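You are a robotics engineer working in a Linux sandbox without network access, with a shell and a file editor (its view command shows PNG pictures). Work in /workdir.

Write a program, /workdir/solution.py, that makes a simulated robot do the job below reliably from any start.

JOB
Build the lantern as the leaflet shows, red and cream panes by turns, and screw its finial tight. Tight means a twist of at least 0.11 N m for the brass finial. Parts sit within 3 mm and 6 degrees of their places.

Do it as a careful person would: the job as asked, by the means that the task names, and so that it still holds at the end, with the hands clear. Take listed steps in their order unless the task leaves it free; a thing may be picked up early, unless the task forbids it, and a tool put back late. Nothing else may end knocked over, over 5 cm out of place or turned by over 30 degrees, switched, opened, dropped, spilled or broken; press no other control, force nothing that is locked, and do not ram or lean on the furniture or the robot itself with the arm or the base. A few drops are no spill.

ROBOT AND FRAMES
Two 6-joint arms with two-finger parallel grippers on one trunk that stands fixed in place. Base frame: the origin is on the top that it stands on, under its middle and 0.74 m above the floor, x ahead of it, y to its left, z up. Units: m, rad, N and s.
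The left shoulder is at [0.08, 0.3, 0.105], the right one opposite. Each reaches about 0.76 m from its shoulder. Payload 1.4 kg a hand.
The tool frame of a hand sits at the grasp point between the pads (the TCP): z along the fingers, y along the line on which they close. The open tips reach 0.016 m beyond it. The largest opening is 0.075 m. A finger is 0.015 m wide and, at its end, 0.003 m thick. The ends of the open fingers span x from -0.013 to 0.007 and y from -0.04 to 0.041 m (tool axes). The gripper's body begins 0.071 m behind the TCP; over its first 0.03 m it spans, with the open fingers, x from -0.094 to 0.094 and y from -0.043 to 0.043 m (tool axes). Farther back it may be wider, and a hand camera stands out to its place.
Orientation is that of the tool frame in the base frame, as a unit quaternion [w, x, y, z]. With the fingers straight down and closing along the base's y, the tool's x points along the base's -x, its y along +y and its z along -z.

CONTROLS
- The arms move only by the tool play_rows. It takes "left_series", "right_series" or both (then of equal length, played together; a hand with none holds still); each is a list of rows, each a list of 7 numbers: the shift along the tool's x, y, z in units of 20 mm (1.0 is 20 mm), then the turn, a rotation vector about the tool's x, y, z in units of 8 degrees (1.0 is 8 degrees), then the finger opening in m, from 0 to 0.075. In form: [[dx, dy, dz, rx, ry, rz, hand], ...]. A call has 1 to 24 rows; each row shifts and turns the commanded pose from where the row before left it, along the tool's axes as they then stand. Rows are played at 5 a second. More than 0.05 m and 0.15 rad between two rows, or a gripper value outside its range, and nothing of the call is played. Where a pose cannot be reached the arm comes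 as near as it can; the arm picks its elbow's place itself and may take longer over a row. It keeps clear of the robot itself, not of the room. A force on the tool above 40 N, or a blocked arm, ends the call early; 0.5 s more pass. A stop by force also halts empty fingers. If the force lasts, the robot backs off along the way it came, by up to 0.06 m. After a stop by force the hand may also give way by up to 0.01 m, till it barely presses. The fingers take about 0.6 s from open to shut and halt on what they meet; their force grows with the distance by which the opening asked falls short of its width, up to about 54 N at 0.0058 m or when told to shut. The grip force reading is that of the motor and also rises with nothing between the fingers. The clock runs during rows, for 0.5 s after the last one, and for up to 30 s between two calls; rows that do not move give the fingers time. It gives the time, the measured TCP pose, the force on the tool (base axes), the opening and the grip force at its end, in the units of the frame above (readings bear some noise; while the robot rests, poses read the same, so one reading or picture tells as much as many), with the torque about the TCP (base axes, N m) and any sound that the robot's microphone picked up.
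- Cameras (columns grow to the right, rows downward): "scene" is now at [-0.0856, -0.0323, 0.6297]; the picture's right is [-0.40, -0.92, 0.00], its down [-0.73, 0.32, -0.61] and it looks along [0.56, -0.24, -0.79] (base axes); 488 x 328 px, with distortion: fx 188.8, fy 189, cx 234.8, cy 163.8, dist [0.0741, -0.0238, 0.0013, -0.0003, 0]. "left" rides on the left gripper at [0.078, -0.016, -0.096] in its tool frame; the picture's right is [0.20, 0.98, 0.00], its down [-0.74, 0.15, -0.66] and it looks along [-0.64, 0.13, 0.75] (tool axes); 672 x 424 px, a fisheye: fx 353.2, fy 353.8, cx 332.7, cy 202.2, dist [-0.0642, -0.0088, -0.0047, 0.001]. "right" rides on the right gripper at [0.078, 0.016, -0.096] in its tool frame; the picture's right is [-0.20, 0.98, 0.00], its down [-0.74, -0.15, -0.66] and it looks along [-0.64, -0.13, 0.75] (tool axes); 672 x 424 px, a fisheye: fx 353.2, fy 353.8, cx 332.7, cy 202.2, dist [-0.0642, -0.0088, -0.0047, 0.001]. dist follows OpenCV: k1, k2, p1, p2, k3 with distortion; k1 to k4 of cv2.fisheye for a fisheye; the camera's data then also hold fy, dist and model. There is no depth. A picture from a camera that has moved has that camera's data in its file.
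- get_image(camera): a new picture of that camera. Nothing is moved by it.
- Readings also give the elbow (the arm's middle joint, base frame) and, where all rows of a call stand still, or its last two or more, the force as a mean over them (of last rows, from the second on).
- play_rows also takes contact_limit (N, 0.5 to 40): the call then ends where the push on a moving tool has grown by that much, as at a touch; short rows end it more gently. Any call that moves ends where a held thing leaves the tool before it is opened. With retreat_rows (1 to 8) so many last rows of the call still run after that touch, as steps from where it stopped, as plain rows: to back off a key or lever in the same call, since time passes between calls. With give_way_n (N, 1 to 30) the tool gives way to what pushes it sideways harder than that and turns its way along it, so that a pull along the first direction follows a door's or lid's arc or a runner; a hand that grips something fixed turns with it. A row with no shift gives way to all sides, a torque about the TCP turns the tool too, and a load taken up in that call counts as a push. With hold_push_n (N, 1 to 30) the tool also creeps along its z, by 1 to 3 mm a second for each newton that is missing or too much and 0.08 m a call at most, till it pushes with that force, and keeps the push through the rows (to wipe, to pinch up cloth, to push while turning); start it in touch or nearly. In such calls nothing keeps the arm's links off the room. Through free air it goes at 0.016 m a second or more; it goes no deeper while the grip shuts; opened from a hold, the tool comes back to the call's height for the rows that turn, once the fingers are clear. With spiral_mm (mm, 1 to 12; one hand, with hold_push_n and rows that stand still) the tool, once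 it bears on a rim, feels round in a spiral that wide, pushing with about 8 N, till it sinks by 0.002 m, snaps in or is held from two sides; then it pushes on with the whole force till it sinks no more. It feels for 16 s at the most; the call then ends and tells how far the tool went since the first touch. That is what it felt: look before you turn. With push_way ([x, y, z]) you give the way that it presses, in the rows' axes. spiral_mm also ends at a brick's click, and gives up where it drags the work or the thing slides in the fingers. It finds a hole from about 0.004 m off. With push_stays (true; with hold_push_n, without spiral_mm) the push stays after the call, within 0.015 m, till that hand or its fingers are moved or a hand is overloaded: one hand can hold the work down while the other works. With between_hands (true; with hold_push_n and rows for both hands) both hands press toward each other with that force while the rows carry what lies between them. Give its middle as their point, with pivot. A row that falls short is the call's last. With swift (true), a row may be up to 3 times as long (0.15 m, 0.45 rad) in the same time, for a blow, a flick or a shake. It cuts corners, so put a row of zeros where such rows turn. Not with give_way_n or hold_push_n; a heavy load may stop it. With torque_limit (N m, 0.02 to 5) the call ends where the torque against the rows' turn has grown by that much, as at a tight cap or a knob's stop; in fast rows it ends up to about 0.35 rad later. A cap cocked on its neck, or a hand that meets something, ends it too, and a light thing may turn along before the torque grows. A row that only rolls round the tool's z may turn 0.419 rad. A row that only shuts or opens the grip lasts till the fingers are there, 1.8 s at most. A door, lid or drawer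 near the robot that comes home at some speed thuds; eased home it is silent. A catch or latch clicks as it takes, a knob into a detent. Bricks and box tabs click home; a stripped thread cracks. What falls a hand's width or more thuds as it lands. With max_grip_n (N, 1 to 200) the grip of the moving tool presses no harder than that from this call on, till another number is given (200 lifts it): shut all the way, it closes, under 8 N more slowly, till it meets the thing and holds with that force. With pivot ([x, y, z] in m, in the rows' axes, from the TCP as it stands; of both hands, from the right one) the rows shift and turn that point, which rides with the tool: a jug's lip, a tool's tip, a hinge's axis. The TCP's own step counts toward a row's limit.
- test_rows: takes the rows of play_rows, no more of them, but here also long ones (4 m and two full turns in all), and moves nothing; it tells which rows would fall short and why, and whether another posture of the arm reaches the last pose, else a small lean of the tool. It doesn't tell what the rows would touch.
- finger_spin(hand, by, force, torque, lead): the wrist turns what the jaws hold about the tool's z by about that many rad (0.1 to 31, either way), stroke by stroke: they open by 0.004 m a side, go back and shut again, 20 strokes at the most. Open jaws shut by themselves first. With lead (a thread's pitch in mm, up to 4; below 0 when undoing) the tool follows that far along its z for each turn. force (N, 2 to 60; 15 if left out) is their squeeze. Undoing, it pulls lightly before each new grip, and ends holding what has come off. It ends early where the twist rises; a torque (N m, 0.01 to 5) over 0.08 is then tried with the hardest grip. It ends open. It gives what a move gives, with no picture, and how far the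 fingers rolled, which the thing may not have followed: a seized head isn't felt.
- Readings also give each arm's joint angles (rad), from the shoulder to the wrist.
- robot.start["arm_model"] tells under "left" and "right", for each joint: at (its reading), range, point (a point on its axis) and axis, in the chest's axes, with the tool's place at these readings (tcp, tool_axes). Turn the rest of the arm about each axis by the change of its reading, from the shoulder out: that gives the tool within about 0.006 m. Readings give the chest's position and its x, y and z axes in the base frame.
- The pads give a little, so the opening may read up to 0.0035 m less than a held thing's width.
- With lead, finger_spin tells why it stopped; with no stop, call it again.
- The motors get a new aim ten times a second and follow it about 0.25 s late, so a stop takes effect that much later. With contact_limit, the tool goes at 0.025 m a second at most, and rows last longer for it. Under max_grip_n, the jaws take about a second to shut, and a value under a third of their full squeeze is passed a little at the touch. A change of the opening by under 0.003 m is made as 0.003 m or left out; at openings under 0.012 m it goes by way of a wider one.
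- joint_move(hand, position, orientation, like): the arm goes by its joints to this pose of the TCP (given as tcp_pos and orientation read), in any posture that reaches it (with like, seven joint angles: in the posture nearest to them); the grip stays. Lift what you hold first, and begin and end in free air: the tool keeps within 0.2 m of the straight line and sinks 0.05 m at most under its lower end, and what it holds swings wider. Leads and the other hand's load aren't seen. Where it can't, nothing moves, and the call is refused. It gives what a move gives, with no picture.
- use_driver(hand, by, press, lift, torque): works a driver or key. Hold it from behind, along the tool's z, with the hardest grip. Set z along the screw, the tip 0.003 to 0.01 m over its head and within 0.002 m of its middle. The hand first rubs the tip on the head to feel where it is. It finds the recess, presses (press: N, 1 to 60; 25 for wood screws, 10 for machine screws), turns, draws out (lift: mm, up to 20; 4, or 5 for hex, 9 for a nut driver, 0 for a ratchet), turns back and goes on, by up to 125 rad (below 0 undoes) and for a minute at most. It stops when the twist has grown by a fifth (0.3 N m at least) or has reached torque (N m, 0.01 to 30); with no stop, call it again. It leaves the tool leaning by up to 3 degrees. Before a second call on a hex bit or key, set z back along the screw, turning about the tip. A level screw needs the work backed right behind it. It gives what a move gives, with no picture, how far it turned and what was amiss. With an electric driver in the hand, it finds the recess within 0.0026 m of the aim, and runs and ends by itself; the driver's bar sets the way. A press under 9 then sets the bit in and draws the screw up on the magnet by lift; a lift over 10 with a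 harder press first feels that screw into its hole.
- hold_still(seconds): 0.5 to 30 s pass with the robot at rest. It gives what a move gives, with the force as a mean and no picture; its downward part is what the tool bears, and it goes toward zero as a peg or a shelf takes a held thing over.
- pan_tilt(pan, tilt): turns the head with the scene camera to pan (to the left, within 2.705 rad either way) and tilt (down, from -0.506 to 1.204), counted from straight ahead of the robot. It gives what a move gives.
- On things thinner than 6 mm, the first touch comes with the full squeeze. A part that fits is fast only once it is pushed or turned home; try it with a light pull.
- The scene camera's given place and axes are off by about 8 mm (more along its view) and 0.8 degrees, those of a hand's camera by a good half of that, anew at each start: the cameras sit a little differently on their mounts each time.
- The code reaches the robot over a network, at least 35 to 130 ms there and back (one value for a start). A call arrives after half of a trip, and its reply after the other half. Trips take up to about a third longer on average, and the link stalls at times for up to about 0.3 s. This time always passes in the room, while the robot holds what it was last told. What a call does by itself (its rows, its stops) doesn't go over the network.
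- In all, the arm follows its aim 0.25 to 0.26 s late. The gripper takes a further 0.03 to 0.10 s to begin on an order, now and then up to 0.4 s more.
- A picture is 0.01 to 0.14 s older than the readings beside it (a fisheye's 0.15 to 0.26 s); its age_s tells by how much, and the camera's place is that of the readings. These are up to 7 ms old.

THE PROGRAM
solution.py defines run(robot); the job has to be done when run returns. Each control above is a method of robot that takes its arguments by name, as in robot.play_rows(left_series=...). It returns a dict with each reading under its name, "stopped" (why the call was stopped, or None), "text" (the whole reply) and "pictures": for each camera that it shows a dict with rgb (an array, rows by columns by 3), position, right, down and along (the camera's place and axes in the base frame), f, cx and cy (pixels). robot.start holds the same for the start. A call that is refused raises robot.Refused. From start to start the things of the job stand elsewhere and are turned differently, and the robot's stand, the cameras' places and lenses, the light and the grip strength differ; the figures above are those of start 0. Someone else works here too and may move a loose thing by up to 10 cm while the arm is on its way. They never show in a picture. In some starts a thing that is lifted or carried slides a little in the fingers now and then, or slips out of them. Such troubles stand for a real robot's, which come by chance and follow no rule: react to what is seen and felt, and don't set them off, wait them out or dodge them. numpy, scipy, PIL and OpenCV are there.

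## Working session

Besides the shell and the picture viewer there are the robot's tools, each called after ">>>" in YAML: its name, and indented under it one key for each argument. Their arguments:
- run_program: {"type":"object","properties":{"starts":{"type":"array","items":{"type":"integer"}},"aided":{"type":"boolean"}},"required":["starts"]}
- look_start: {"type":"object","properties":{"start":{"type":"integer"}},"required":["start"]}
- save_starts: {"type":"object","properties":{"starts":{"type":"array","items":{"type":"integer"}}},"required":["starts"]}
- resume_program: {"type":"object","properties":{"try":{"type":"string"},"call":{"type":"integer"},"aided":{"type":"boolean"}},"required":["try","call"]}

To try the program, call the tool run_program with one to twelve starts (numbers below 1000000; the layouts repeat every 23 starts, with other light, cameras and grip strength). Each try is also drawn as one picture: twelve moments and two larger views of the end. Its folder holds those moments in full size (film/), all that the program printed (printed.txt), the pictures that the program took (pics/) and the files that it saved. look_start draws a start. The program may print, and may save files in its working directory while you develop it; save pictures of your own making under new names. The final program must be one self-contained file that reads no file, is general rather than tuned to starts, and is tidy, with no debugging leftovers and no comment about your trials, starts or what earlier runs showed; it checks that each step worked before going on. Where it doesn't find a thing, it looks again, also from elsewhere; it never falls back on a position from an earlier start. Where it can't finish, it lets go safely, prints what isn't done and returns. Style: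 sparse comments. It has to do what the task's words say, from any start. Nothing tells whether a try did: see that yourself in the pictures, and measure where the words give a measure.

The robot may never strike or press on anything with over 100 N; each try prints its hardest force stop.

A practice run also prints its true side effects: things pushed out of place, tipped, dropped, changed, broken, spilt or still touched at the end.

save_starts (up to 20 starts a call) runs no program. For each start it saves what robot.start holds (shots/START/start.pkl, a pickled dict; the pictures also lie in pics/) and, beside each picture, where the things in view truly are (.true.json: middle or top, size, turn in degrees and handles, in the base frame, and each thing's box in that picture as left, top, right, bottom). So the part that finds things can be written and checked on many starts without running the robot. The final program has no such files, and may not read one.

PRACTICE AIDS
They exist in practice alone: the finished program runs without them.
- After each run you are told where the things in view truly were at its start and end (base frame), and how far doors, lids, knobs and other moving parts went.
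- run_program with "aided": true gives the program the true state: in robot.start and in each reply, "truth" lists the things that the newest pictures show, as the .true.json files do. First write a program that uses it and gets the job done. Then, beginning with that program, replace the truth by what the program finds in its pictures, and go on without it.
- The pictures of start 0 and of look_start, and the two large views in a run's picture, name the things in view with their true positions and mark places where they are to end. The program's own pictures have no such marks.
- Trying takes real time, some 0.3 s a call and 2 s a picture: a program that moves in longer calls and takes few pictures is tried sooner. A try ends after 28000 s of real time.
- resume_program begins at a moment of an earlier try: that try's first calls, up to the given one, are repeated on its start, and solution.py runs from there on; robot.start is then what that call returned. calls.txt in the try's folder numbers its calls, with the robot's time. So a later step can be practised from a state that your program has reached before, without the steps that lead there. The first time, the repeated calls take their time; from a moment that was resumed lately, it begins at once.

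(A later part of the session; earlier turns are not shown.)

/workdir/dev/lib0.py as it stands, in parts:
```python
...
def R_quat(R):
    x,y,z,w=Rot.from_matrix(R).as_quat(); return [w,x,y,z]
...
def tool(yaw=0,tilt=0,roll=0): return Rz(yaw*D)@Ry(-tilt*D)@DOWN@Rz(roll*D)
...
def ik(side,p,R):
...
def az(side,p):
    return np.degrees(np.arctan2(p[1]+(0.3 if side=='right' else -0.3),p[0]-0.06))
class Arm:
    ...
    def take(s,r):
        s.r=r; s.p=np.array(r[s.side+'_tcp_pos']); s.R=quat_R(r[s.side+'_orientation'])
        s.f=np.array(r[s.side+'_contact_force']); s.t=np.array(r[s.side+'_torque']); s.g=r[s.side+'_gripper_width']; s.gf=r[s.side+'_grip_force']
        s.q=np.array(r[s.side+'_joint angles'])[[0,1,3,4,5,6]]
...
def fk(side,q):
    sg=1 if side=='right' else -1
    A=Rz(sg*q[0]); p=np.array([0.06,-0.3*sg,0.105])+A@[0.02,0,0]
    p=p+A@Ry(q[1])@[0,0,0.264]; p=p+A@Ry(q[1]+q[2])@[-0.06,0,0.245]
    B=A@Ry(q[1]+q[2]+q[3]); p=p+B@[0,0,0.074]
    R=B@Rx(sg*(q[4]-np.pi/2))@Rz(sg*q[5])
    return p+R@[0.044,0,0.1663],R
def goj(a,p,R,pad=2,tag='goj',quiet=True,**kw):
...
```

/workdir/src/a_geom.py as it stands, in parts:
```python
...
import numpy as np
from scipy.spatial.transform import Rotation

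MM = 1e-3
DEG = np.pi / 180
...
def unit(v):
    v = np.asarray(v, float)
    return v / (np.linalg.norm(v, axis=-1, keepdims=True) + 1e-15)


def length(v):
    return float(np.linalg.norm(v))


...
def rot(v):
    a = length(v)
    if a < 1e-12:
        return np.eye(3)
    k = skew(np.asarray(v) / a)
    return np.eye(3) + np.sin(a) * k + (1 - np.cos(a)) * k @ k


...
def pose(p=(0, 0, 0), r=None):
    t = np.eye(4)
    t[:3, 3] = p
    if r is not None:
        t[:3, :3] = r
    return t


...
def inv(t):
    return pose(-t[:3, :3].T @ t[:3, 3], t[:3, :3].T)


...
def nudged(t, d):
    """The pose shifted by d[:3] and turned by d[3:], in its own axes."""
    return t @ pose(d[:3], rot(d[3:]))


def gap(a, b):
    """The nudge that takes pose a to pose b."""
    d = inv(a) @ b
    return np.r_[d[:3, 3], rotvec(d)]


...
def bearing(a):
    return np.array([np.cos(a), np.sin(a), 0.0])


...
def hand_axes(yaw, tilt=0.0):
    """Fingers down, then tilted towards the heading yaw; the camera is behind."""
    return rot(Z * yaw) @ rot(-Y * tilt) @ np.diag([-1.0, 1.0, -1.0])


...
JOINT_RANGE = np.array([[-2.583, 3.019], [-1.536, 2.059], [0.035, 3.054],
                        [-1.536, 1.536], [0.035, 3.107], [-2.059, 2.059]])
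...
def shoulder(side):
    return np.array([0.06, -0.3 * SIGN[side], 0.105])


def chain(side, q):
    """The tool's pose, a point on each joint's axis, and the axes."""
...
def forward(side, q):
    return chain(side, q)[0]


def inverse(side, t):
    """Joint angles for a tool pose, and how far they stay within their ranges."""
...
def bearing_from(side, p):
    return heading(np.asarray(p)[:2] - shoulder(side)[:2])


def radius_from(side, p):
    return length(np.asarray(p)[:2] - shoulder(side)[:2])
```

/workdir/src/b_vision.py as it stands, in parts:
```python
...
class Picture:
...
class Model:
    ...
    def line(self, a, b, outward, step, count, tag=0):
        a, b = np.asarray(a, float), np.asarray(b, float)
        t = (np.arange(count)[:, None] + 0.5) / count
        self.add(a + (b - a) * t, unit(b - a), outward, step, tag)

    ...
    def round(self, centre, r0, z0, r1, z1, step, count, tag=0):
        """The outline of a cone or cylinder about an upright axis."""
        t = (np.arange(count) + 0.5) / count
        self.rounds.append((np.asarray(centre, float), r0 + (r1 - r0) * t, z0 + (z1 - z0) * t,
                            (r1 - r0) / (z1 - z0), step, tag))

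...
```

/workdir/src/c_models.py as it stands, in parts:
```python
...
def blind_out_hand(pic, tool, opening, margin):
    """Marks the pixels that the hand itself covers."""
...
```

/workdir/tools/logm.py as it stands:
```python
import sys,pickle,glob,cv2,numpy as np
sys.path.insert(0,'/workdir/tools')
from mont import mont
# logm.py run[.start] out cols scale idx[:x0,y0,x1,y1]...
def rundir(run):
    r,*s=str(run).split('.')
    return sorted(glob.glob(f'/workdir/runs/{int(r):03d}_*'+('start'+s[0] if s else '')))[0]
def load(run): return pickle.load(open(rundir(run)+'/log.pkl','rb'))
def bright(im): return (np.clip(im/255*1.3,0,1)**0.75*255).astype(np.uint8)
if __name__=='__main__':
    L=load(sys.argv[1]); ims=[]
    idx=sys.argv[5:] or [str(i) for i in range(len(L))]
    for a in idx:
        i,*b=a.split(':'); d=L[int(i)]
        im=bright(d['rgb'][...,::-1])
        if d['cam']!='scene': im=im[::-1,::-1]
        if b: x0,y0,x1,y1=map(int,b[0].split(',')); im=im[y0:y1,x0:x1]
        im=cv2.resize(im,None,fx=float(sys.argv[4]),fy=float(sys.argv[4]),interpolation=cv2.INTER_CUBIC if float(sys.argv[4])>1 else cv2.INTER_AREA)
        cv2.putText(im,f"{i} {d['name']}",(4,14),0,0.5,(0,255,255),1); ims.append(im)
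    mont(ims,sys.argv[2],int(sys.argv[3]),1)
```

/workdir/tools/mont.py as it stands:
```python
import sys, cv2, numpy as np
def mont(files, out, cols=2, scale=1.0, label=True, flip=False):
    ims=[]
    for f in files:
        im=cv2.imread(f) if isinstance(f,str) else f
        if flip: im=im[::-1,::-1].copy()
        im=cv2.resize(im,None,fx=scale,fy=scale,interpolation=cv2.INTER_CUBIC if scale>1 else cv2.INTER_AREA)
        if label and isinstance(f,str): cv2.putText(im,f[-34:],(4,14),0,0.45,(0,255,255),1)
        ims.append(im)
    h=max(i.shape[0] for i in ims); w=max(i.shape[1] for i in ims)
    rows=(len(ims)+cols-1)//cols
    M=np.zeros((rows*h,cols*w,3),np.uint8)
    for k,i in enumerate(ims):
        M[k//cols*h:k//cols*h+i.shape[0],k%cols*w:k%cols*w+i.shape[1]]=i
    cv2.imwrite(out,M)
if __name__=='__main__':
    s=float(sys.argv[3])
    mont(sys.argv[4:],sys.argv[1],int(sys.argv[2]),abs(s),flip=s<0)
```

View /workdir/view/a.png

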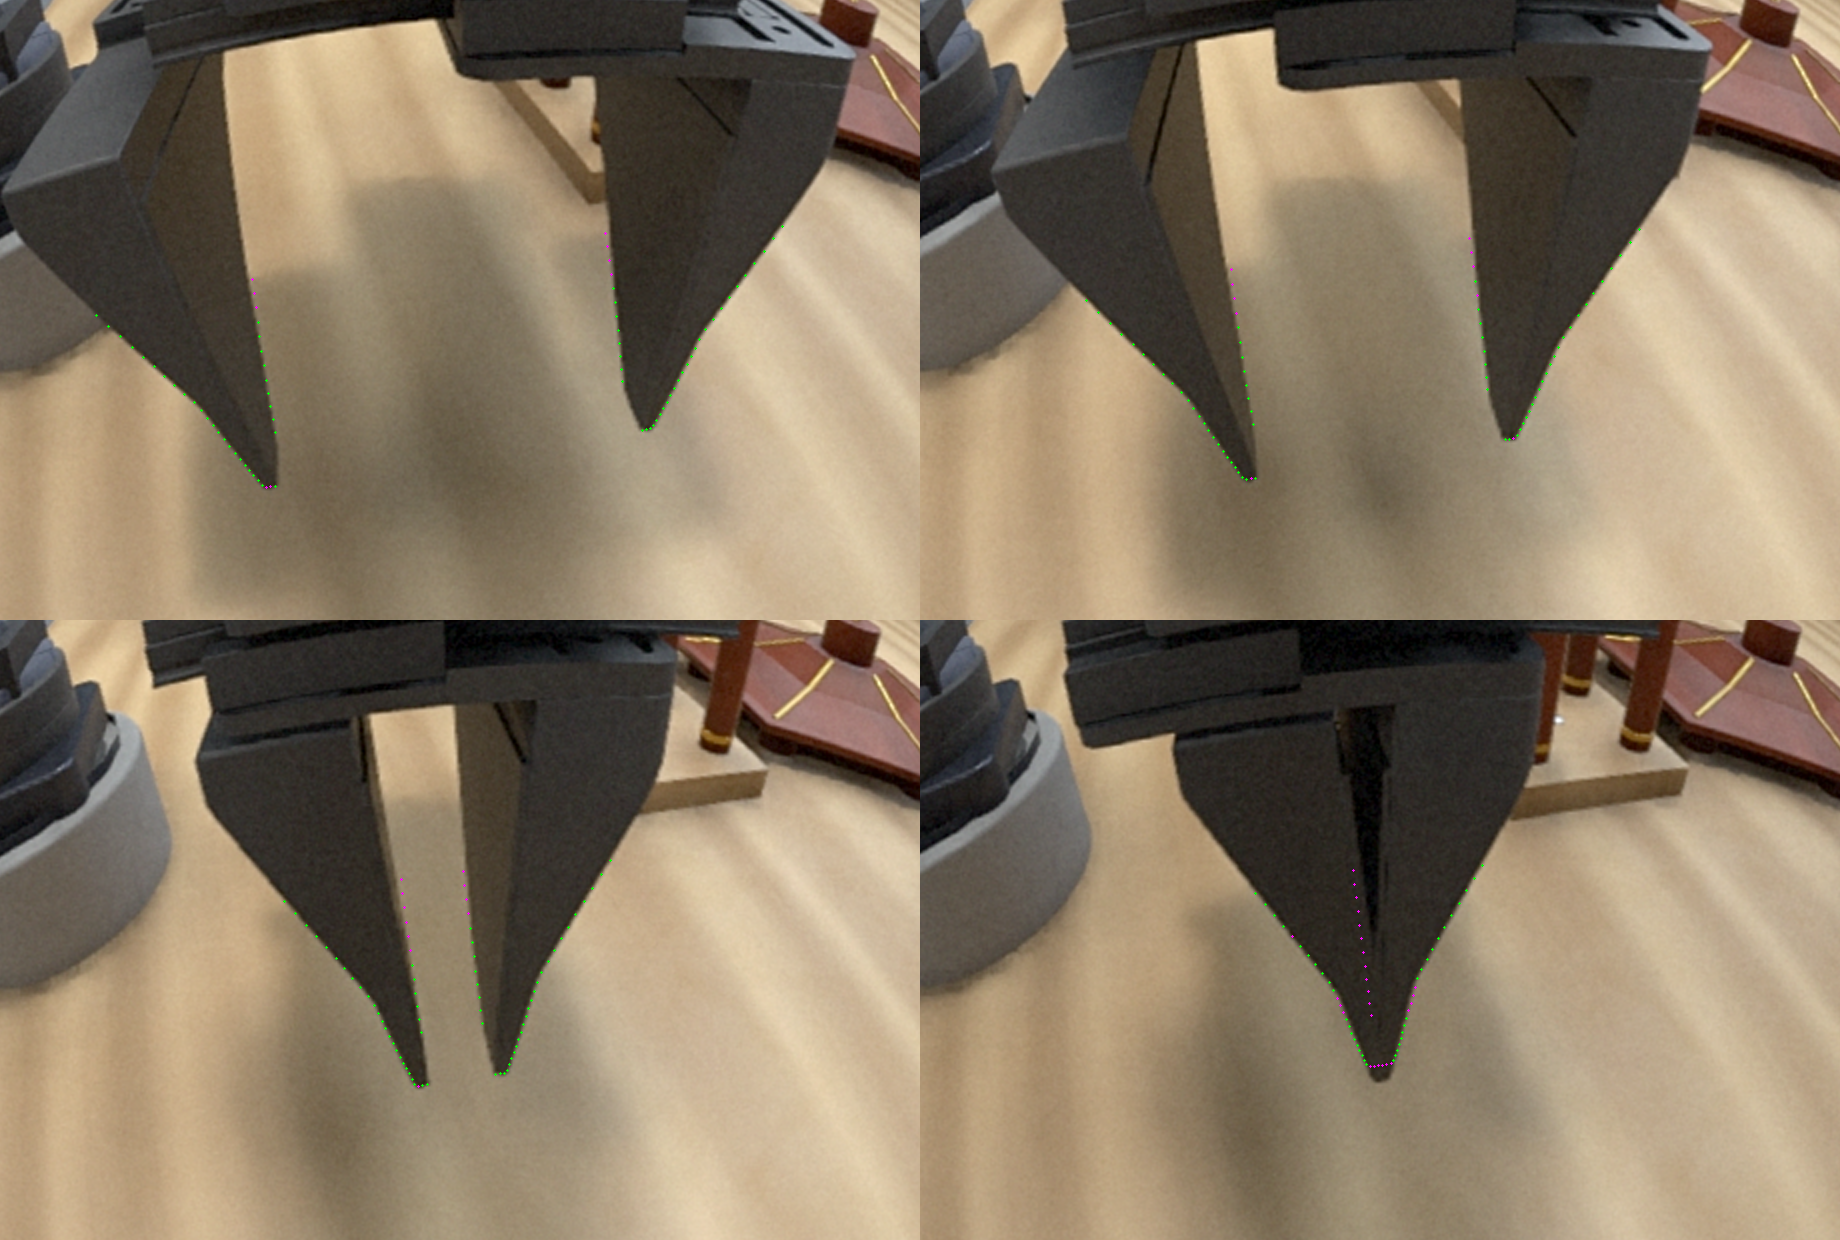

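```bash
cd /workdir; cat > dev/e4.py <<'E'
def run(robot):
    a=Arm(robot,'right'); REC=[]
    goj(a,a.p+[0.02,-0.02,0.1],tool(az('right',a.p),25))
    goj(a,[0.33,-0.2,0.22],tool(20,25))
    p,R=np.array([0.35,-0.18,0.16]),tool(22,18)
    r=robot.joint_move(hand='right',position=list(p),orientation=R_quat(R)); a.take(r); a.cp,a.cR=p,R
    q0=ik('right',p,R)[0]; cq=q0.copy()
    def rec(tag):
        REC.append(dict(tag=tag,t=a.r['time_s'],cq=cq.copy(),q=a.q.copy(),p=a.p,f=a.f,T=a.t)); print(tag,a.r['time_s'],np.round((cq-q0)/D,2),np.round((a.q-q0)/D,2),a.f,a.t)
    def mv(q,pad=0,tag='mv'):
        cq[:]=q; goj(a,*fk('right',q),pad=pad); rec(tag)
    def hold(s): a.take(robot.hold_still(seconds=s)); rec('hold')
    rec('jm')
    for s in (0.5,0.5,1,2,4,8): hold(s)
    for k in range(12): mv(cq+0.25*D)
    for s in (0.5,0.5,1,2,4): hold(s)
    for k in range(16): mv(cq-0.25*D)
    for s in (0.5,0.5,1,2,4): hold(s)
    for amp in (1,-1,1.5,-1.5,2.5,-2.5,4,-4):
        mv(a.q+amp*D,tag='step'); hold(0.5); hold(0.5); mv(a.q,tag='relax'); hold(2)
    rng=np.random.default_rng(0)
    for k in range(16): mv(q0+rng.uniform(-3,3,6)*D,pad=1,tag='rnd')
    pickle.dump(REC,open('rec.pkl','wb'))
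E
cat dev/lib0.py dev/e4.py > solution.py
```

```text
(no output)
```

>>> run_program:
  starts: [0]
  aided: true

```text
start 0: the program ran to its end; ended at 142 s after 103 calls; force stops 0; side effects: none; picture: runs/008_start0/film.png
truly, at the start (base frame, m): lantern base middle [0.372, -0.174, 0.016], turned 179.0 degrees; electric candle middle [0.133, -0.448, 0.033], turned -54.0 degrees; lantern post middle [0.207, 0.069, 0.075], turned -90.0 degrees; red silk pane middle [0.227, -0.382, 0.069], turned -90.0 degrees; lantern post middle [0.207, 0.023, 0.075], turned -90.0 degrees; cream silk pane middle [0.362, -0.382, 0.069], turned -90.0 degrees; lantern post middle [0.207, -0.023, 0.075], turned -90.0 degrees; red silk pane middle [0.272, -0.382, 0.069], turned -90.0 degrees; lantern post middle [0.253, 0.069, 0.075], turned -90.0 degrees; cream silk pane middle [0.407, -0.382, 0.069], turned -90.0 degrees; lantern post middle [0.253, 0.023, 0.075], turned -90.0 degrees; red silk pane middle [0.317, -0.382, 0.069], turned -90.0 degrees; lantern post middle [0.253, -0.023, 0.075], turned -90.0 degrees; cream silk pane middle [0.452, -0.382, 0.069], turned -90.0 degrees; lantern roof middle [0.37, 0.024, 0.034], turned -95.0 degrees; brass finial middle [0.34, -0.464, 0.012], turned -85.0 degrees
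truly, at the end (base frame, m): lantern base middle [0.372, -0.174, 0.016], turned 179.0 degrees; electric candle middle [0.133, -0.448, 0.033], turned -54.0 degrees; lantern post middle [0.207, 0.069, 0.075], turned -90.0 degrees; red silk pane middle [0.227, -0.382, 0.069], turned -90.0 degrees; lantern post middle [0.207, 0.023, 0.075], turned -90.0 degrees; cream silk pane middle [0.362, -0.382, 0.069], turned -90.0 degrees; lantern post middle [0.207, -0.023, 0.075], turned -90.0 degrees; red silk pane middle [0.272, -0.382, 0.069], turned -90.0 degrees; lantern post middle [0.253, 0.069, 0.075], turned -90.0 degrees; cream silk pane middle [0.407, -0.382, 0.069], turned -90.0 degrees; lantern post middle [0.253, 0.023, 0.075], turned -90.0 degrees; red silk pane middle [0.317, -0.382, 0.069], turned -90.0 degrees; lantern post middle [0.253, -0.023, 0.075], turned -90.0 degrees; cream silk pane middle [0.452, -0.382, 0.069], turned -90.0 degrees; lantern roof middle [0.37, 0.024, 0.034], turned -95.0 degrees; brass finial middle [0.34, -0.464, 0.012], turned -85.0 degrees
53  0.55  0.33] [-0.6  0.9 -0.2] [-0.02  0.03 -0.03]
hold 119.7 [-0.37  0.91  1.44 -1.83 -0.65 -0.98] [ 0.02  2.11  2.12 -1.16  0.03 -0.18] [0.6 0.7 0.6] [-0.05  0.04 -0.06]
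hold 120.8 [-0.37  0.91  1.44 -1.83 -0.65 -0.98] [-0.09  2.05  2.01 -1.16  0.03 -0.18] [ 0.7  0.3 -0.7] [-0.01  0.04 -0.06]
relax 121.6 [-0.09  2.05  2.01 -1.16  0.03 -0.18] [ 0.02  2.11  2.12 -1.27  0.15 -0.18] [-0.8  0.5 -0.9] [-0.01 -0.02  0.02]
hold 124.2 [-0.09  2.05  2.01 -1.16  0.03 -0.18] [ 0.02  2.11  2.12 -1.16  0.15 -0.18] [-1.1 -0.1 -0.5] [-0.02  0.    0.03]
rnd 125.4 [ 0.82 -1.38 -2.75 -2.9   1.88  2.48] [ 0.71 -1.28 -1.2  -2.02  1.12  1.71] [ 0.1 -1.3 -1.2] [0.   0.06 0.04]
rnd 126.7 [ 0.64  1.38  0.26  2.61  1.9  -2.98] [ 0.42  0.04 -0.28  1.88  1.12 -2.19] [-0.6 -0.2  1.3] [ 0.01 -0.02  0.02]
rnd 127.9 [ 2.14 -2.8   1.38 -1.95  2.18  0.25] [ 1.68 -2.19  0.63 -0.93  1.35 -0.76] [2.2 0.3 1.8] [ 0.02  0.06 -0.01]
rnd 128.9 [-1.2  -0.46 -2.83 -2.25  1.02  0.88] [-1.01 -1.96 -1.09 -1.44  1.23 -0.07] [-2.9  0.1 -1.9] [-0.04  0.01  0.01]
rnd 130.2 [ 0.69 -0.7   2.98  2.89  1.11  0.9 ] [ 0.42 -1.56  2.52  1.65  1.35  0.1 ] [0.1 0.1 1.3] [-0.01 -0.05  0.03]
rnd 131.2 [ 1.13 -0.67 -2.19  1.33  0.15 -1.14] [ 0.82 -1.5  -0.86  1.65  0.95 -0.18] [-2.  -0.6 -1.6] [-0.03  0.02 -0.05]
rnd 132.2 [-0.08  2.34  2.6  -0.85  0.43 -1.07] [-0.09  2.05  1.61  0.27  0.83 -0.58] [-0.5 -0.1  1.7] [ 0.    0.04 -0.03]
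rnd 133.4 [ 0.57 -0.97 -0.65  2.34 -1.64  0.74] [ 0.19  0.44 -0.4   1.94 -1.06 -0.3 ] [-0.5  0.5 -2.2] [-0.03 -0.04  0.04]
rnd 134.6 [-2.5   2.    1.72 -1.56  2.26 -2.65] [-2.61  1.02  0.92 -0.64  1.23 -2.19] [-0.1  0.5  2.1] [0.01 0.05 0.  ]
rnd 135.6 [-0.98 -2.1  -0.3   1.78 -1.62 -2.69] [-1.47 -1.79  0.52  1.76 -0.83 -2.36] [-0.2 -0.7 -1.8] [-0.02 -0.03 -0.01]
rnd 136.7 [-0.57 -1.81 -2.46  0.48 -1.21  1.03] [-1.01 -1.68 -1.37  1.65 -0.94 -0.18] [-0.6 -0.8 -1.5] [-0.07  0.03  0.03]
rnd 137.8 [-1.8   2.65 -0.81 -2.37  0.77  2.56] [-1.47  2.05 -0.97 -1.62 -0.03  1.31] [ 1.2 -0.6  0.6] [-0.02  0.03  0.07]
rnd 138.8 [-0.36  2.73 -0.   -0.45  0.72  2.97] [-0.78  2.05 -0.97 -0.93  0.15  2.11] [-0.7 -0.2  0.8] [ 0.02 -0.01  0.05]
rnd 139.8 [ 2.69 -0.24  1.55 -0.02  0.18  1.71] [ 2.6   0.9   0.63 -0.53  0.15  2.22] [2.9 1.1 0.8] [ 0.04 -0.05 -0.01]
rnd 140.8 [-0.51  1.41  1.27  2.59 -2.31  1.37] [-0.38  1.02  0.75  1.76 -1.63  2.05] [-0.6  0.6 -0.1] [ 0.    0.   -0.01]
rnd 141.8 [ 2.56  2.81 -2.91  2.18  2.89  2.74] [ 2.09  1.65 -1.49  1.88  1.75  2.22] [-2.4 -1.6 -2.5] [ 0.01 -0.01  0.  ]
```

```bash
cd /workdir; head -62 runs/008_start0/printed.txt | cut -c1-140; cd tools; cat > t7.py <<'E'
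from core import *
R=pickle.load(open(rundir(8)+'/rec.pkl','rb')); A=[];b=[]
for r in R:
    T,P,ax=chain('right',r['q']); J=np.vstack([np.cross(ax,T[:3,3]-P).T,ax.T]); A.append(r['q']-r['cq']); b.append(J.T@np.r_[r['f'],r['T']])
A=np.array(A);b=np.array(b)
for j in range(6): c=np.polyfit(A[:,j],b[:,j],1); print(j,c,(b[:,j]-np.polyval(c,A[:,j])).std(), b[:,j].std())
E
python3 t7.py
```

```text
jm 7.7 [0. 0. 0. 0. 0. 0.] [-0.38 -0.3  -0.28  1.13  0.26  0.62] [ 1.7 -0.1  0.9] [-0.08  0.06  0.  ]
hold 8.8 [0. 0. 0. 0. 0. 0.] [-0.38 -0.3  -0.28  0.85  0.26  0.5 ] [ 0.8 -1.5 -0.3] [-0.03 -0.01 -0.04]
hold 9.9 [0. 0. 0. 0. 0. 0.] [-0.38 -0.3  -0.28  0.85  0.26  0.5 ] [-0.7 -0.4  0.1] [-0.05  0.06 -0.03]
hold 11.6 [0. 0. 0. 0. 0. 0.] [-0.32 -0.3  -0.28  0.85  0.26  0.5 ] [-0.1 -0.2  0.6] [-0.03  0.02 -0.03]
hold 14.2 [0. 0. 0. 0. 0. 0.] [-0.32 -0.19 -0.28  0.85  0.26  0.5 ] [-0.5 -0.5 -0.6] [-0.01  0.02 -0.02]
hold 18.8 [0. 0. 0. 0. 0. 0.] [-0.32 -0.19 -0.28  0.85  0.26  0.5 ] [0.  0.3 0.1] [-0.01  0.05 -0.05]
hold 27.4 [0. 0. 0. 0. 0. 0.] [-0.21 -0.19 -0.28  0.85  0.26  0.5 ] [ 0.4 -0.9 -0.8] [-0.01  0.   -0.05]
mv 28.2 [0.25 0.25 0.25 0.25 0.25 0.25] [ 0.08 -0.19 -0.28  0.85  0.37  0.62] [ 0.3 -0.6  0.4] [-0.04  0.01  0.01]
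mv 29.0 [0.5 0.5 0.5 0.5 0.5 0.5] [ 0.08 -0.19 -0.17  0.85  0.37  0.62] [-0.2  0.4  1.1] [ 0.04  0.   -0.05]
mv 29.8 [0.75 0.75 0.75 0.75 0.75 0.75] [ 0.42 -0.19 -0.17  0.85  0.37  0.62] [ 0.6 -0.4  1.2] [-0.01 -0.01  0.  ]
mv 30.6 [1. 1. 1. 1. 1. 1.] [ 0.42 -0.07 -0.06  0.85  0.37  0.62] [ 1.1 -0.6  1.6] [ 0.01 -0.03 -0.01]
mv 31.4 [1.25 1.25 1.25 1.25 1.25 1.25] [0.82 0.1  0.35 0.85 0.43 0.73] [ 0.5 -0.8  0.8] [ 0.03 -0.01  0.04]
mv 32.2 [1.5 1.5 1.5 1.5 1.5 1.5] [0.82 0.33 0.75 0.85 0.55 0.73] [ 0.1 -1.2  1.4] [ 0.03 -0.06  0.07]
mv 33.0 [1.75 1.75 1.75 1.75 1.75 1.75] [1.23 0.9  0.75 1.08 0.83 0.9 ] [-0.5 -0.7  1. ] [ 0.01 -0.01  0.03]
mv 33.8 [2. 2. 2. 2. 2. 2.] [1.8  1.13 1.03 1.08 1.35 1.25] [ 1.  -0.5  1. ] [ 0.01 -0.03  0.06]
mv 34.8 [2.25 2.25 2.25 2.25 2.25 2.25] [2.03 1.65 1.15 1.53 1.52 1.42] [ 0.2 -0.1  1. ] [ 0.02 -0.02  0.05]
mv 35.8 [2.5 2.5 2.5 2.5 2.5 2.5] [2.03 1.7  1.55 1.65 1.64 1.71] [ 0.6 -0.7  0.6] [0.04 0.01 0.01]
mv 36.6 [2.75 2.75 2.75 2.75 2.75 2.75] [2.2  2.11 1.61 2.17 1.92 1.82] [-0.5  0.1  0.3] [ 0.01 -0.03  0.04]
mv 37.4 [3. 3. 3. 3. 3. 3.] [2.43 2.22 2.12 2.17 2.04 1.94] [ 0.8 -0.7  0.9] [ 0.02 -0.03  0.07]
hold 38.5 [3. 3. 3. 3. 3. 3.] [2.43 2.22 2.24 2.17 2.04 1.94] [1.  0.4 1.7] [ 0.01 -0.03  0.05]
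hold 39.6 [3. 3. 3. 3. 3. 3.] [2.43 2.22 2.24 2.17 2.04 1.94] [ 1.4 -0.7  0.6] [0.03 0.01 0.06]
hold 41.2 [3. 3. 3. 3. 3. 3.] [2.43 2.22 2.24 2.17 2.15 1.94] [0.9 1.1 2. ] [ 0.   -0.04  0.  ]
hold 43.8 [3. 3. 3. 3. 3. 3.] [2.49 2.22 2.35 2.17 2.15 1.94] [-0.4  0.4 -0.6] [ 0.03 -0.01  0.02]
hold 48.4 [3. 3. 3. 3. 3. 3.] [2.49 2.22 2.41 2.17 2.15 1.94] [0.  0.4 1. ] [0.03 0.   0.01]
mv 49.2 [2.75 2.75 2.75 2.75 2.75 2.75] [2.49 2.22 2.41 2.17 2.15 1.94] [-0.5 -0.4  1.1] [0.04 0.   0.04]
mv 50.0 [2.5 2.5 2.5 2.5 2.5 2.5] [2.31 2.22 2.35 2.17 2.15 1.94] [ 0.6 -0.1  0.7] [0.   0.01 0.01]
mv 50.8 [2.25 2.25 2.25 2.25 2.25 2.25] [2.2  2.22 2.35 2.17 2.15 1.94] [-1.2  0.2 -0.5] [0.02 0.02 0.03]
mv 51.6 [2. 2. 2. 2. 2. 2.] [2.2  2.22 2.35 2.17 2.15 1.94] [ 0.1 -0.9 -1.4] [0.01 0.01 0.01]
mv 52.5 [1.75 1.75 1.75 1.75 1.75 1.75] [2.09 2.22 2.35 2.17 2.04 1.82] [-1.4 -0.4 -0.5] [-0.02 -0.05 -0.02]
mv 53.3 [1.5 1.5 1.5 1.5 1.5 1.5] [1.8  2.11 2.24 2.17 1.92 1.82] [0.2 0.7 0.9] [-0.02  0.05  0.  ]
mv 54.1 [1.25 1.25 1.25 1.25 1.25 1.25] [1.68 2.11 2.24 1.88 1.92 1.82] [ 0.1 -0.5 -0.9] [-0.07  0.02 -0.07]
mv 54.9 [1. 1. 1. 1. 1. 1.] [1.51 2.11 2.24 1.76 1.64 1.71] [ 0.   0.8 -0.5] [-0.05  0.03 -0.04]
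mv 55.7 [0.75 0.75 0.75 0.75 0.75 0.75] [1.28 2.11 2.12 1.53 1.35 1.65] [-0.5  0.7 -2.3] [-0.01  0.01 -0.06]
mv 56.5 [0.5 0.5 0.5 0.5 0.5 0.5] [0.88 1.53 1.95 1.36 1.12 1.31] [-0.5  1.6 -0.9] [-0.02  0.02 -0.04]
mv 57.4 [0.25 0.25 0.25 0.25 0.25 0.25] [0.6  1.53 1.15 1.25 0.83 1.13] [-0.3  0.2 -1. ] [-0.01  0.03 -0.01]
mv 58.2 [0. 0. 0. 0. 0. 0.] [0.48 1.3  1.15 1.08 0.83 1.13] [ 0.5  0.1 -1. ] [ 0.   -0.01 -0.04]
mv 59.0 [-0.25 -0.25 -0.25 -0.25 -0.25 -0.25] [0.02 0.84 0.92 0.56 0.37 0.45] [ 1.   1.  -0.7] [-0.03  0.06 -0.05]
mv 59.8 [-0.5 -0.5 -0.5 -0.5 -0.5 -0.5] [-0.09  0.62  0.4   0.33  0.37  0.22] [-0.4 -0.1 -1.8] [ 0.01  0.01 -0.02]
mv 60.6 [-0.75 -0.75 -0.75 -0.75 -0.75 -0.75] [-0.32  0.5   0.23  0.33 -0.03  0.22] [ 0.4  0.9 -0.5] [-0.02  0.01 -0.03]
mv 61.4 [-1. -1. -1. -1. -1. -1.] [-0.49  0.44  0.    0.05 -0.14 -0.3 ] [-0.6  1.3 -2.7] [-0.03  0.03  0.  ]
hold 62.5 [-1. -1. -1. -1. -1. -1.] [-0.49  0.44  0.    0.05 -0.14 -0.36] [-0.2  2.3 -1.3] [-0.04  0.02 -0.04]
hold 63.6 [-1. -1. -1. -1. -1. -1.] [-0.49  0.44  0.    0.05 -0.14 -0.36] [ 0.3  0.4 -1.2] [ 0.    0.05 -0.07]
hold 65.2 [-1. -1. -1. -1. -1. -1.] [-0.49  0.44 -0.06  0.05 -0.14 -0.36] [-0.2  0.4 -1.6] [-0.07  0.06 -0.04]
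hold 67.8 [-1. -1. -1. -1. -1. -1.] [-0.61  0.44 -0.06  0.05 -0.14 -0.36] [ 1.3  1.1 -1.2] [-0.04  0.03 -0.04]
hold 72.4 [-1. -1. -1. -1. -1. -1.] [-0.61  0.33 -0.17 -0.07 -0.14 -0.47] [ 0.2  0.4 -1.4] [-0.01  0.06 -0.02]
step 73.2 [0.39 1.33 0.83 0.93 0.86 0.53] [ 0.02  0.44 -0.06  0.05  0.03 -0.3 ] [ 0.1 -0.9  1.4] [0.03 0.   0.04]
hold 74.4 [0.39 1.33 0.83 0.93 0.86 0.53] [ 0.08  0.44  0.    0.16  0.15 -0.3 ] [ 0.3 -0.4  0.4] [0.05 0.   0.04]
hold 75.5 [0.39 1.33 0.83 0.93 0.86 0.53] [ 0.08  0.44  0.    0.16  0.15 -0.3 ] [ 0.2 -0.5  0.2] [0.02 0.01 0.01]
relax 76.3 [ 0.08  0.44  0.    0.16  0.15 -0.3 ] [ 0.02  0.44  0.    0.27  0.15 -0.3 ] [-0.1 -1.7 -1.3] [-0.03 -0.02 -0.02]
hold 78.9 [ 0.08  0.44  0.    0.16  0.15 -0.3 ] [ 0.02  0.44 -0.06  0.27  0.15 -0.3 ] [-0.7 -0.9  0.3] [-0.01  0.    0.  ]
step 79.7 [-0.98 -0.56 -1.06 -0.73 -0.85 -1.3 ] [-0.61  0.44 -0.06  0.16 -0.14 -0.64] [0.  0.4 0.3] [-0.01  0.04 -0.04]
hold 80.8 [-0.98 -0.56 -1.06 -0.73 -0.85 -1.3 ] [-0.72  0.44 -0.17  0.16 -0.37 -0.64] [-0.9 -0.2 -1.1] [ 0.    0.05 -0.03]
hold 81.9 [-0.98 -0.56 -1.06 -0.73 -0.85 -1.3 ] [-0.72  0.44 -0.17  0.05 -0.37 -0.76] [ 0.5 -0.3 -0.8] [-0.03  0.01 -0.03]
relax 82.7 [-0.72  0.44 -0.17  0.05 -0.37 -0.76] [-0.72  0.44 -0.06  0.05 -0.26 -0.64] [-0.1  0.3 -1. ] [ 0.01 -0.01 -0.03]
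hold 85.3 [-0.72  0.44 -0.17  0.05 -0.37 -0.76] [-0.72  0.44 -0.06  0.05 -0.26 -0.64] [-0.3  0.6  0.3] [ 0.02  0.02 -0.01]
step 86.1 [0.78 1.94 1.44 1.55 1.24 0.86] [ 0.48  1.7   0.    0.85  0.37 -0.07] [ 0.2 -0.5  1.5] [-0.01 -0.02  0.07]
hold 87.2 [0.78 1.94 1.44 1.55 1.24 0.86] [0.48 1.7  0.   1.08 0.55 0.1 ] [ 0.4 -0.3  1.2] [0.   0.   0.06]
hold 88.3 [0.78 1.94 1.44 1.55 1.24 0.86] [0.48 1.82 0.   1.08 0.55 0.1 ] [ 0.  -0.7  0.9] [ 0.08 -0.01  0.05]
relax 89.1 [0.48 1.82 0.   1.08 0.55 0.1 ] [0.42 1.7  0.   1.08 0.43 0.05] [-1.1 -0.8 -1.2] [0.02 0.01 0.02]
hold 91.7 [0.48 1.82 0.   1.08 0.55 0.1 ] [ 0.42  1.7  -0.06  1.08  0.43  0.05] [-0.6 -0.6 -0.8] [0.01 0.02 0.02]
step 92.5 [-1.08  0.2  -1.56 -0.42 -1.07 -1.45] [-0.38  1.7  -0.17  0.45 -0.14 -0.36] [-0.1 -0.4 -1.5] [-0.06  0.03 -0.03]
hold 93.6 [-1.08  0.2  -1.56 -0.42 -1.07 -1.45] [-0.49  1.7  -0.28  0.27 -0.37 -0.47] [ 0.1  0.1 -1.3] [-0.04  0.06 -0.1 ]
0 [12.4998 -0.0123] 0.18830631374911075 0.20418266721886635
1 [15.2046  0.0241] 0.2426559888896763 0.3341586167130454
2 [19.9985 -0.0147] 0.3096236000879377 0.4298724879883184
3 [ 2.7897 -0.0047] 0.22648723847623986 0.22949354252824913
4 [-3.1522  0.0135] 0.10517351890985775 0.11121951897012745
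5 [ 3.0905 -0.0018] 0.03666266051358392 0.0544798083525197
```

```bash
cd /workdir/tools; cat > t8.py <<'E'
from core import *
def zmax(r,yaw,tilt,lat=0):
    best=-1
    for z in np.arange(0.0,0.42,0.002):
        q,room=inverse('right',pose((0.06+r,-0.3,z),hand_axes(yaw*DEG,tilt*DEG)))
        if room>0.03: best=z
    return best
for tilt in (0,10,15,20,25,30,40):
    print('tilt',tilt)
    for yaw in (0,30,45,60,75,90,105):
        print('  yaw',yaw,[int(zmax(r,yaw,tilt)*1000) for r in (0.11,0.15,0.2,0.25,0.3,0.35,0.4,0.45,0.5,0.55)])
E
python3 t8.py
```

```text
tilt 0
  yaw 0 [146, 162, 170, 170, 160, 140, 104, 44, -1000, -1000]
  yaw 30 [144, 160, 170, 170, 162, 142, 110, 54, -1000, -1000]
  yaw 45 [140, 158, 170, 172, 164, 146, 114, 62, -1000, -1000]
  yaw 60 [136, 156, 168, 172, 166, 150, 122, 74, -1000, -1000]
  yaw 75 [132, 152, 166, 172, 168, 154, 128, 86, -1000, -1000]
  yaw 90 [126, 146, 164, 172, 170, 158, 136, 98, 28, -1000]
  yaw 105 [116, 142, 160, 170, 170, 162, 142, 108, 50, -1000]
tilt 10
  yaw 0 [166, 188, 204, 210, 206, 192, 168, 124, 24, -1000]
  yaw 30 [160, 182, 198, 204, 202, 188, 164, 122, 26, -1000]
  yaw 45 [154, 176, 192, 198, 196, 182, 158, 118, 26, -1000]
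  yaw 60 [144, 166, 184, 190, 188, 174, 152, 112, 26, -1000]
  yaw 75 [132, 156, 172, 180, 178, 166, 142, 104, 28, -1000]
  yaw 90 [120, 142, 160, 168, 166, 156, 132, 96, 28, -1000]
  yaw 105 [106, 130, 148, 156, 156, 144, 122, 86, 22, -1000]
tilt 15
  yaw 0 [178, 204, 222, 230, 230, 218, 196, 158, 78, -1000]
  yaw 30 [170, 194, 214, 222, 222, 210, 188, 152, 72, -1000]
  yaw 45 [158, 184, 204, 212, 210, 200, 178, 142, 64, -1000]
  yaw 60 [144, 170, 190, 198, 198, 186, 166, 128, 54, -1000]
  yaw 75 [128, 154, 174, 182, 182, 170, 148, 112, 42, -1000]
  yaw 90 [112, 138, 156, 166, 164, 152, 130, 94, 28, -1000]
  yaw 105 [98, 122, 140, 148, 146, 134, 112, 74, 6, -1000]
tilt 20
  yaw 0 [192, 220, 242, 252, 252, 244, 224, 190, 120, 4]
  yaw 30 [178, 206, 228, 240, 240, 232, 212, 180, 110, -1000]
  yaw 45 [162, 190, 214, 226, 226, 218, 198, 166, 96, -1000]
  yaw 60 [142, 172, 194, 206, 208, 198, 178, 146, 78, -1000]
  yaw 75 [122, 150, 174, 184, 184, 176, 154, 120, 54, -1000]
  yaw 90 [104, 130, 152, 160, 160, 150, 128, 90, 26, -1000]
  yaw 105 [88, 112, 130, 138, 136, 124, 100, 60, -1000, -1000]
tilt 25
  yaw 0 [208, 238, 262, 274, 276, 270, 252, 220, 158, 68]
  yaw 30 [184, 218, 244, 258, 260, 254, 236, 206, 144, 44]
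  yaw 45 [160, 196, 224, 238, 242, 236, 218, 188, 126, 14]
  yaw 60 [134, 170, 198, 212, 216, 210, 192, 160, 100, -1000]
  yaw 75 [112, 144, 170, 184, 186, 178, 160, 126, 66, -1000]
  yaw 90 [92, 122, 144, 154, 154, 144, 124, 86, 20, -1000]
  yaw 105 [-1000, -1000, 120, 128, 124, 112, 86, 44, -1000, -1000]
tilt 30
  yaw 0 [224, 256, 282, 296, 300, 294, 278, 246, 192, 116]
  yaw 30 [186, 228, 260, 276, 282, 276, 260, 232, 174, 92]
  yaw 45 [152, 198, 232, 250, 258, 254, 238, 210, 152, 58]
  yaw 60 [122, 166, 200, 218, 224, 220, 206, 176, 120, 2]
  yaw 75 [98, 136, 166, 182, 188, 182, 164, 132, 76, -1000]
  yaw 90 [82, 110, 134, 146, 148, 138, 118, 82, 14, -1000]
  yaw 105 [-1000, -1000, -1000, -1000, 112, 98, 70, 24, -1000, -1000]
tilt 40
  yaw 0 [266, 300, 328, 344, 348, 344, 330, 296, 252, 194]
  yaw 30 [158, 242, 290, 314, 324, 322, 308, 278, 230, 166]
  yaw 45 [112, 192, 246, 276, 288, 290, 278, 254, 202, 128]
  yaw 60 [88, 146, 196, 226, 240, 242, 232, 208, 158, 64]
  yaw 75 [-1000, 112, 150, 174, 184, 184, 170, 144, 94, -1000]
  yaw 90 [-1000, -1000, 112, 126, 130, 122, 102, 64, -1000, -1000]
  yaw 105 [-1000, -1000, -1000, -1000, -1000, -1000, -1000, -1000, -1000, -1000]
```

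```bash
cd /workdir; cat > src/d_arm.py <<'E'


# ---------------------------------------------------------------- the arm

class Trouble(Exception):
    """A step did not come off."""


CAMERA = {"right": pose((0.0783, 0.0162, -0.0965), rot([-0.5155, -0.632, 1.6894])),
          "left": pose((0.0783, -0.0162, -0.0965), rot([-0.5994, -0.4882, 1.3036]))}
DEAD_BAND = np.array([0.35, 0.9, 1.0, 0.82, 0.72, 0.9]) * DEG
BACKLASH = np.array([0.17, 0.07, 0.02, 0.07, 0.1, 0.18]) * DEG
SAG = np.array([0.0, 1.6, -1.6, 5.0, 3.5, 0.0]) * DEG
STIFFNESS = np.array([80.0, 80.0, 80.0, 10.0, 10.0, 10.0])
OPEN = 0.075


def jacobian(side, q, point=None):
    t, points, axes = chain(side, q)
    return np.vstack([np.cross(axes, (t[:3, 3] if point is None else point) - points).T, axes.T])


class Arm:
    """One arm, with the difference between its motors' readings and its true pose."""

    def __init__(self, robot, side):
        self.robot, self.side = robot, side
        self.errors = np.zeros(12)
        self.slack = np.zeros(6)
        self.bias = np.zeros(6)
        self.q = None
        self.read(robot.start)
        self.aim = None
        self.opening = OPEN

    def read(self, reply):
        get = lambda name: np.array(reply[f"{self.side}_{name}"], float)
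        q = get("joint angles")[[0, 1, 3, 4, 5, 6]]
        if self.q is not None:
            self.slack = np.clip(self.slack - (q - self.q), -BACKLASH, BACKLASH)
        self.q, self.reply = q, reply
        self.force, self.torque = get("contact_force"), get("torque")
        self.width = float(get("gripper_width"))

    def links(self, q, slack=0.0, errors=None):
        errors = self.errors if errors is None else errors
        return q + errors[:6] + slack - SAG * jacobian(self.side, q)[2]

    def mount(self, errors=None):
        return nudged(CAMERA[self.side], (self.errors if errors is None else errors)[6:])

    @property
    def tool(self):
        return forward(self.side, self.links(self.q, self.slack))

    def motors(self, tool):
        """Motor angles for a true tool pose, and how far they stay within their ranges."""
        links, room = inverse(self.side, tool)
        q = 2 * links - self.links(links)
        return q, min(room + 0.1, (q - JOINT_RANGE[:, 0]).min(), (JOINT_RANGE[:, 1] - q).min())

    def picture(self, margin=5):
        pic = Picture(self.robot.get_image(camera=self.side)["pictures"][self.side])
        pic.q, pic.slack, pic.width = self.q, self.slack, self.width
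        self.place(pic, margin)
        return pic

    def place(self, pic, margin=5):
        pic.tool = forward(self.side, self.links(pic.q, pic.slack))
        pic.pose = pic.tool @ self.mount()
        blind_out_hand(pic, pic.tool, pic.width, margin)

    def sync(self):
        """Makes the commanded pose known again."""
        q = np.clip(self.q, JOINT_RANGE[:, 0] + 0.01, JOINT_RANGE[:, 1] - 0.01)
        t = forward(self.side, q)
        x, y, z, w = Rotation.from_matrix(t[:3, :3]).as_quat()
        self.read(self.robot.joint_move(hand=self.side, position=t[:3, 3].tolist(), orientation=[w, x, y, z],
                                        like=np.insert(q, 2, 0.0).tolist()))
        self.aim = q

    def play(self, aims, pace=1.0, rest=1, **options):
        """Leads the command through motor angles, in rows as long as the pace allows."""
        if self.aim is None:
            self.sync()
        rows, q, last = [], self.aim, forward(self.side, self.aim)
        for aim in aims:
            aim = np.clip(aim, JOINT_RANGE[:, 0] + 0.002, JOINT_RANGE[:, 1] - 0.002)
            marks = [forward(self.side, q + (aim - q) * k / 4) for k in range(5)]
            steps = np.array([gap(a, b) for a, b in zip(marks, marks[1:])]) * 4
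            count = int(np.ceil(max(np.linalg.norm(steps[:, :3], axis=1).max() / 0.04,
                                    np.linalg.norm(steps[:, 3:], axis=1).max() / 0.135, 1e-6) / pace))
            for k in range(count):
                t = forward(self.side, q + (aim - q) * (k + 1) / count)
                d = gap(last, t)
                rows.append([*(d[:3] / 0.02), *(d[3:] / (8 * DEG)), self.opening])
                last = t
            q = aim
        rows += [[0.0] * 6 + [self.opening]] * rest
        self.aim = q
        for k in range(0, len(rows), 24):
            series = {f"{self.side}_series": [[float(v) for v in row] for row in rows[k:k + 24]]}
            self.read(self.robot.play_rows(**series, **options))
            if self.reply["stopped"] or "out of reach" in self.reply["text"]:
                self.aim = None
                return False
        return True

    def lead(self, path, extra=0.0):
        """Commands that make the sticky joints follow motor angles."""
        aims, last, side = [], self.q, np.zeros(6)
        for q in path:
            moves = np.abs(q - last) > 0.08 * DEG
            side = np.where(moves, np.sign(q - last), side)
            last = np.where(moves, q, last)
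            aims.append(q + side * DEAD_BAND + self.bias + extra)
        return aims

    def follow(self, path, pace=1.0, **options):
        return self.play(self.lead(path), pace, **options)

    def slide(self, tool, step=0.01, **options):
        """Goes to a tool pose in a straight line."""
        return self.follow([self.motors(t)[0] for t in between(self.tool, tool, step)], **options)

    def grip(self, opening, **options):
        self.opening = opening
        self.play([], rest=2, **options)
        return self.width


def between(a, b, step):
    d = gap(a, b)
    count = int(np.ceil(max(length(d[:3]), 0.15 * length(d[3:]), 1e-6) / step))
    return [nudged(a, d * (k + 1) / count) for k in range(count)]


def calibrate(arm, sights, fingers):
    """Fits the arm's errors to (picture, base in the camera, its covariance) sights; gives the base's pose."""
    usual = np.r_[np.full(6, 2.0 * DEG), np.full(3, 5 * MM), np.full(3, 0.7 * DEG)]
    usual[0] = 0.05 * DEG
    base = sights[0][0].pose @ sights[0][1]
    weights = [np.linalg.inv(np.linalg.cholesky(c + np.diag([0.5 * MM] * 3 + [0.12 * DEG] * 3) ** 2))
               for _, _, c in sights]

    def misses(x):
        mount, placed = arm.mount(x[:12]), nudged(base, x[12:])
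        rows = [w @ gap(inv(forward(arm.side, arm.links(p.q, p.slack, x[:12])) @ mount) @ placed, seen)
                for (p, seen, _), w in zip(sights, weights)]
        rows = [r / (1 + r @ r / 16) ** 0.25 for r in rows]
        rows += [gap(mount, seen) / np.r_[[1.0 * MM] * 3, [0.6 * DEG] * 3] for seen in fingers]
        return np.concatenate(rows + [x[:12] / usual, placed[:2, 2] / (0.4 * DEG), [placed[2, 3] / (4 * MM)]])

    x = least_squares(misses, np.r_[arm.errors, np.zeros(6)], x_scale=0.01).x
    arm.errors = x[:12]
    return nudged(base, x[12:])
E
sed -i 's/^from scipy.spatial.transform import Rotation/from scipy.optimize import least_squares\nfrom scipy.spatial.transform import Rotation/' src/a_geom.py
cat > dev/hooks.py <<'E'


# ================================================================ development only
import pickle, time
np.set_printoptions(precision=4, suppress=True, linewidth=190)
LOG = []
REC = []
NAME = ['']
def tr(items, name): return [t for t in items if t['name'] == name]
def dump():
    pickle.dump(LOG, open('log.pkl', 'wb')); pickle.dump(REC, open('rec.pkl', 'wb'))
def _picture(self, margin=5):
    r = self.robot.get_image(camera=self.side); d = dict(r['pictures'][self.side])
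    d.update(name=NAME[0], cam=self.side, truth=r.get('truth'), q=self.q, slack=self.slack, g=self.width, errors=self.errors.copy(), time=self.reply['time_s'], rec=len(REC))
    LOG.append(d); self.truth = r.get('truth')
    pic = Picture(d); pic.q, pic.slack, pic.width = self.q, self.slack, self.width; pic.index = len(LOG) - 1
    self.place(pic, margin); return pic
Arm.picture = _picture
_read = Arm.read
def _logread(self, reply):
    _read(self, reply)
    extra = [l for l in reply['text'].split('\n') if l and not l.startswith(('time_s', 'left_', 'right_', 'chest', 'head pan'))]
    REC.append(dict(name=NAME[0], side=self.side, t=reply['time_s'], q=self.q, aim=getattr(self, 'aim', None), f=self.force, T=self.torque, g=self.width, gf=reply[self.side + '_grip_force'], tool=self.tool, extra=extra))
    if len(REC) > 2 and (extra or reply.get('stopped')): print('   [%s %.1f]' % (NAME[0], reply['time_s']), reply.get('stopped'), *extra)
Arm.read = _logread
def show(a, tag=''):
    t = a.tool
    print(tag, 't', a.reply['time_s'], 'p', np.round(t[:3, 3] / MM, 1), 'aim-q', None if a.aim is None else np.round((a.aim - a.q) / DEG, 2), 'F', a.force, 'T', a.torque, 'g', a.width, a.reply[a.side + '_grip_force'])
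def radial(r, az, z, yaw, tilt, sway=0):
    return pose(shoulder('right') * [1, 1, 0] + bearing(az * DEG) * r + z * Z, rot(bearing(az * DEG) * sway * DEG) @ hand_axes((az + yaw) * DEG, tilt * DEG))
def at(p, yaw, tilt, sway=0):
    az = bearing_from('right', p)
    return pose(p, rot(bearing(az) * sway * DEG) @ hand_axes(az + yaw * DEG, tilt * DEG))
def goto(a, t, **kw):
    q, room = a.motors(t)
    if room < 0.0: print('UNREACHABLE', t[:3, 3], room); return False
    return a.follow([q], **kw)
def run(robot):
    try: probe(robot)
    finally: dump()
E
cat > dev/e5.py <<'E'
def probe(robot):
    a=Arm(robot,'right')
    p=a.tool[:3,3]; az=bearing_from('right',p)/DEG; r=radius_from('right',p)
    a.slide(radial(r-0.02,az,0.165,0,8)); goto(a,radial(0.3,az,0.23,0,18))
    NAME[0]='survey'
    for az in (-70,-40,-10,20,50): goto(a,radial(0.33,az,0.235,0,18)); a.picture()
    for az in (65,35,5,-25,-55,-85): goto(a,radial(0.17,az,0.21,0,17)); a.picture()
    B=np.array(tr(a.truth,'lantern base')[0]['centre']) if tr(a.truth,'lantern base') else np.array(tr(robot.start['truth'],'lantern base')[0]['centre'])
    NAME[0]='base'
    for yaw,tilt,sway,z in ((0,14,0,.2),(50,20,0,.2),(-50,20,0,.2),(0,14,20,.2),(0,14,-20,.2),(60,16,-12,.19),(-60,16,12,.19),(0,30,0,.2)):
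        t=at(B*[1,1,0]+z*Z,yaw,tilt,sway)
        for _ in range(3):
            c=t@a.mount(); d=c[:3,:3]@unit([0,-0.25,1]); hit=c[:3,3]-d*c[2,3]/d[2]
            t=at(t[:3,3]+(B-hit)*[1,1,0],yaw,tilt,sway)
        if radius_from('right',t[:3,3])<0.15: continue
        if goto(a,t): a.picture()
E
cat > tools/build.sh <<'E'
#!/bin/bash
cd /workdir
if [ -z "$1" ]; then cat src/[a-z]_*.py > solution.py; else cat src/[a-y]_*.py dev/hooks.py "${@/#/dev/}" > solution.py; fi
python3 -m py_compile solution.py
E
chmod +x tools/build.sh; tools/build.sh e5.py
```

```text
(no output)
```

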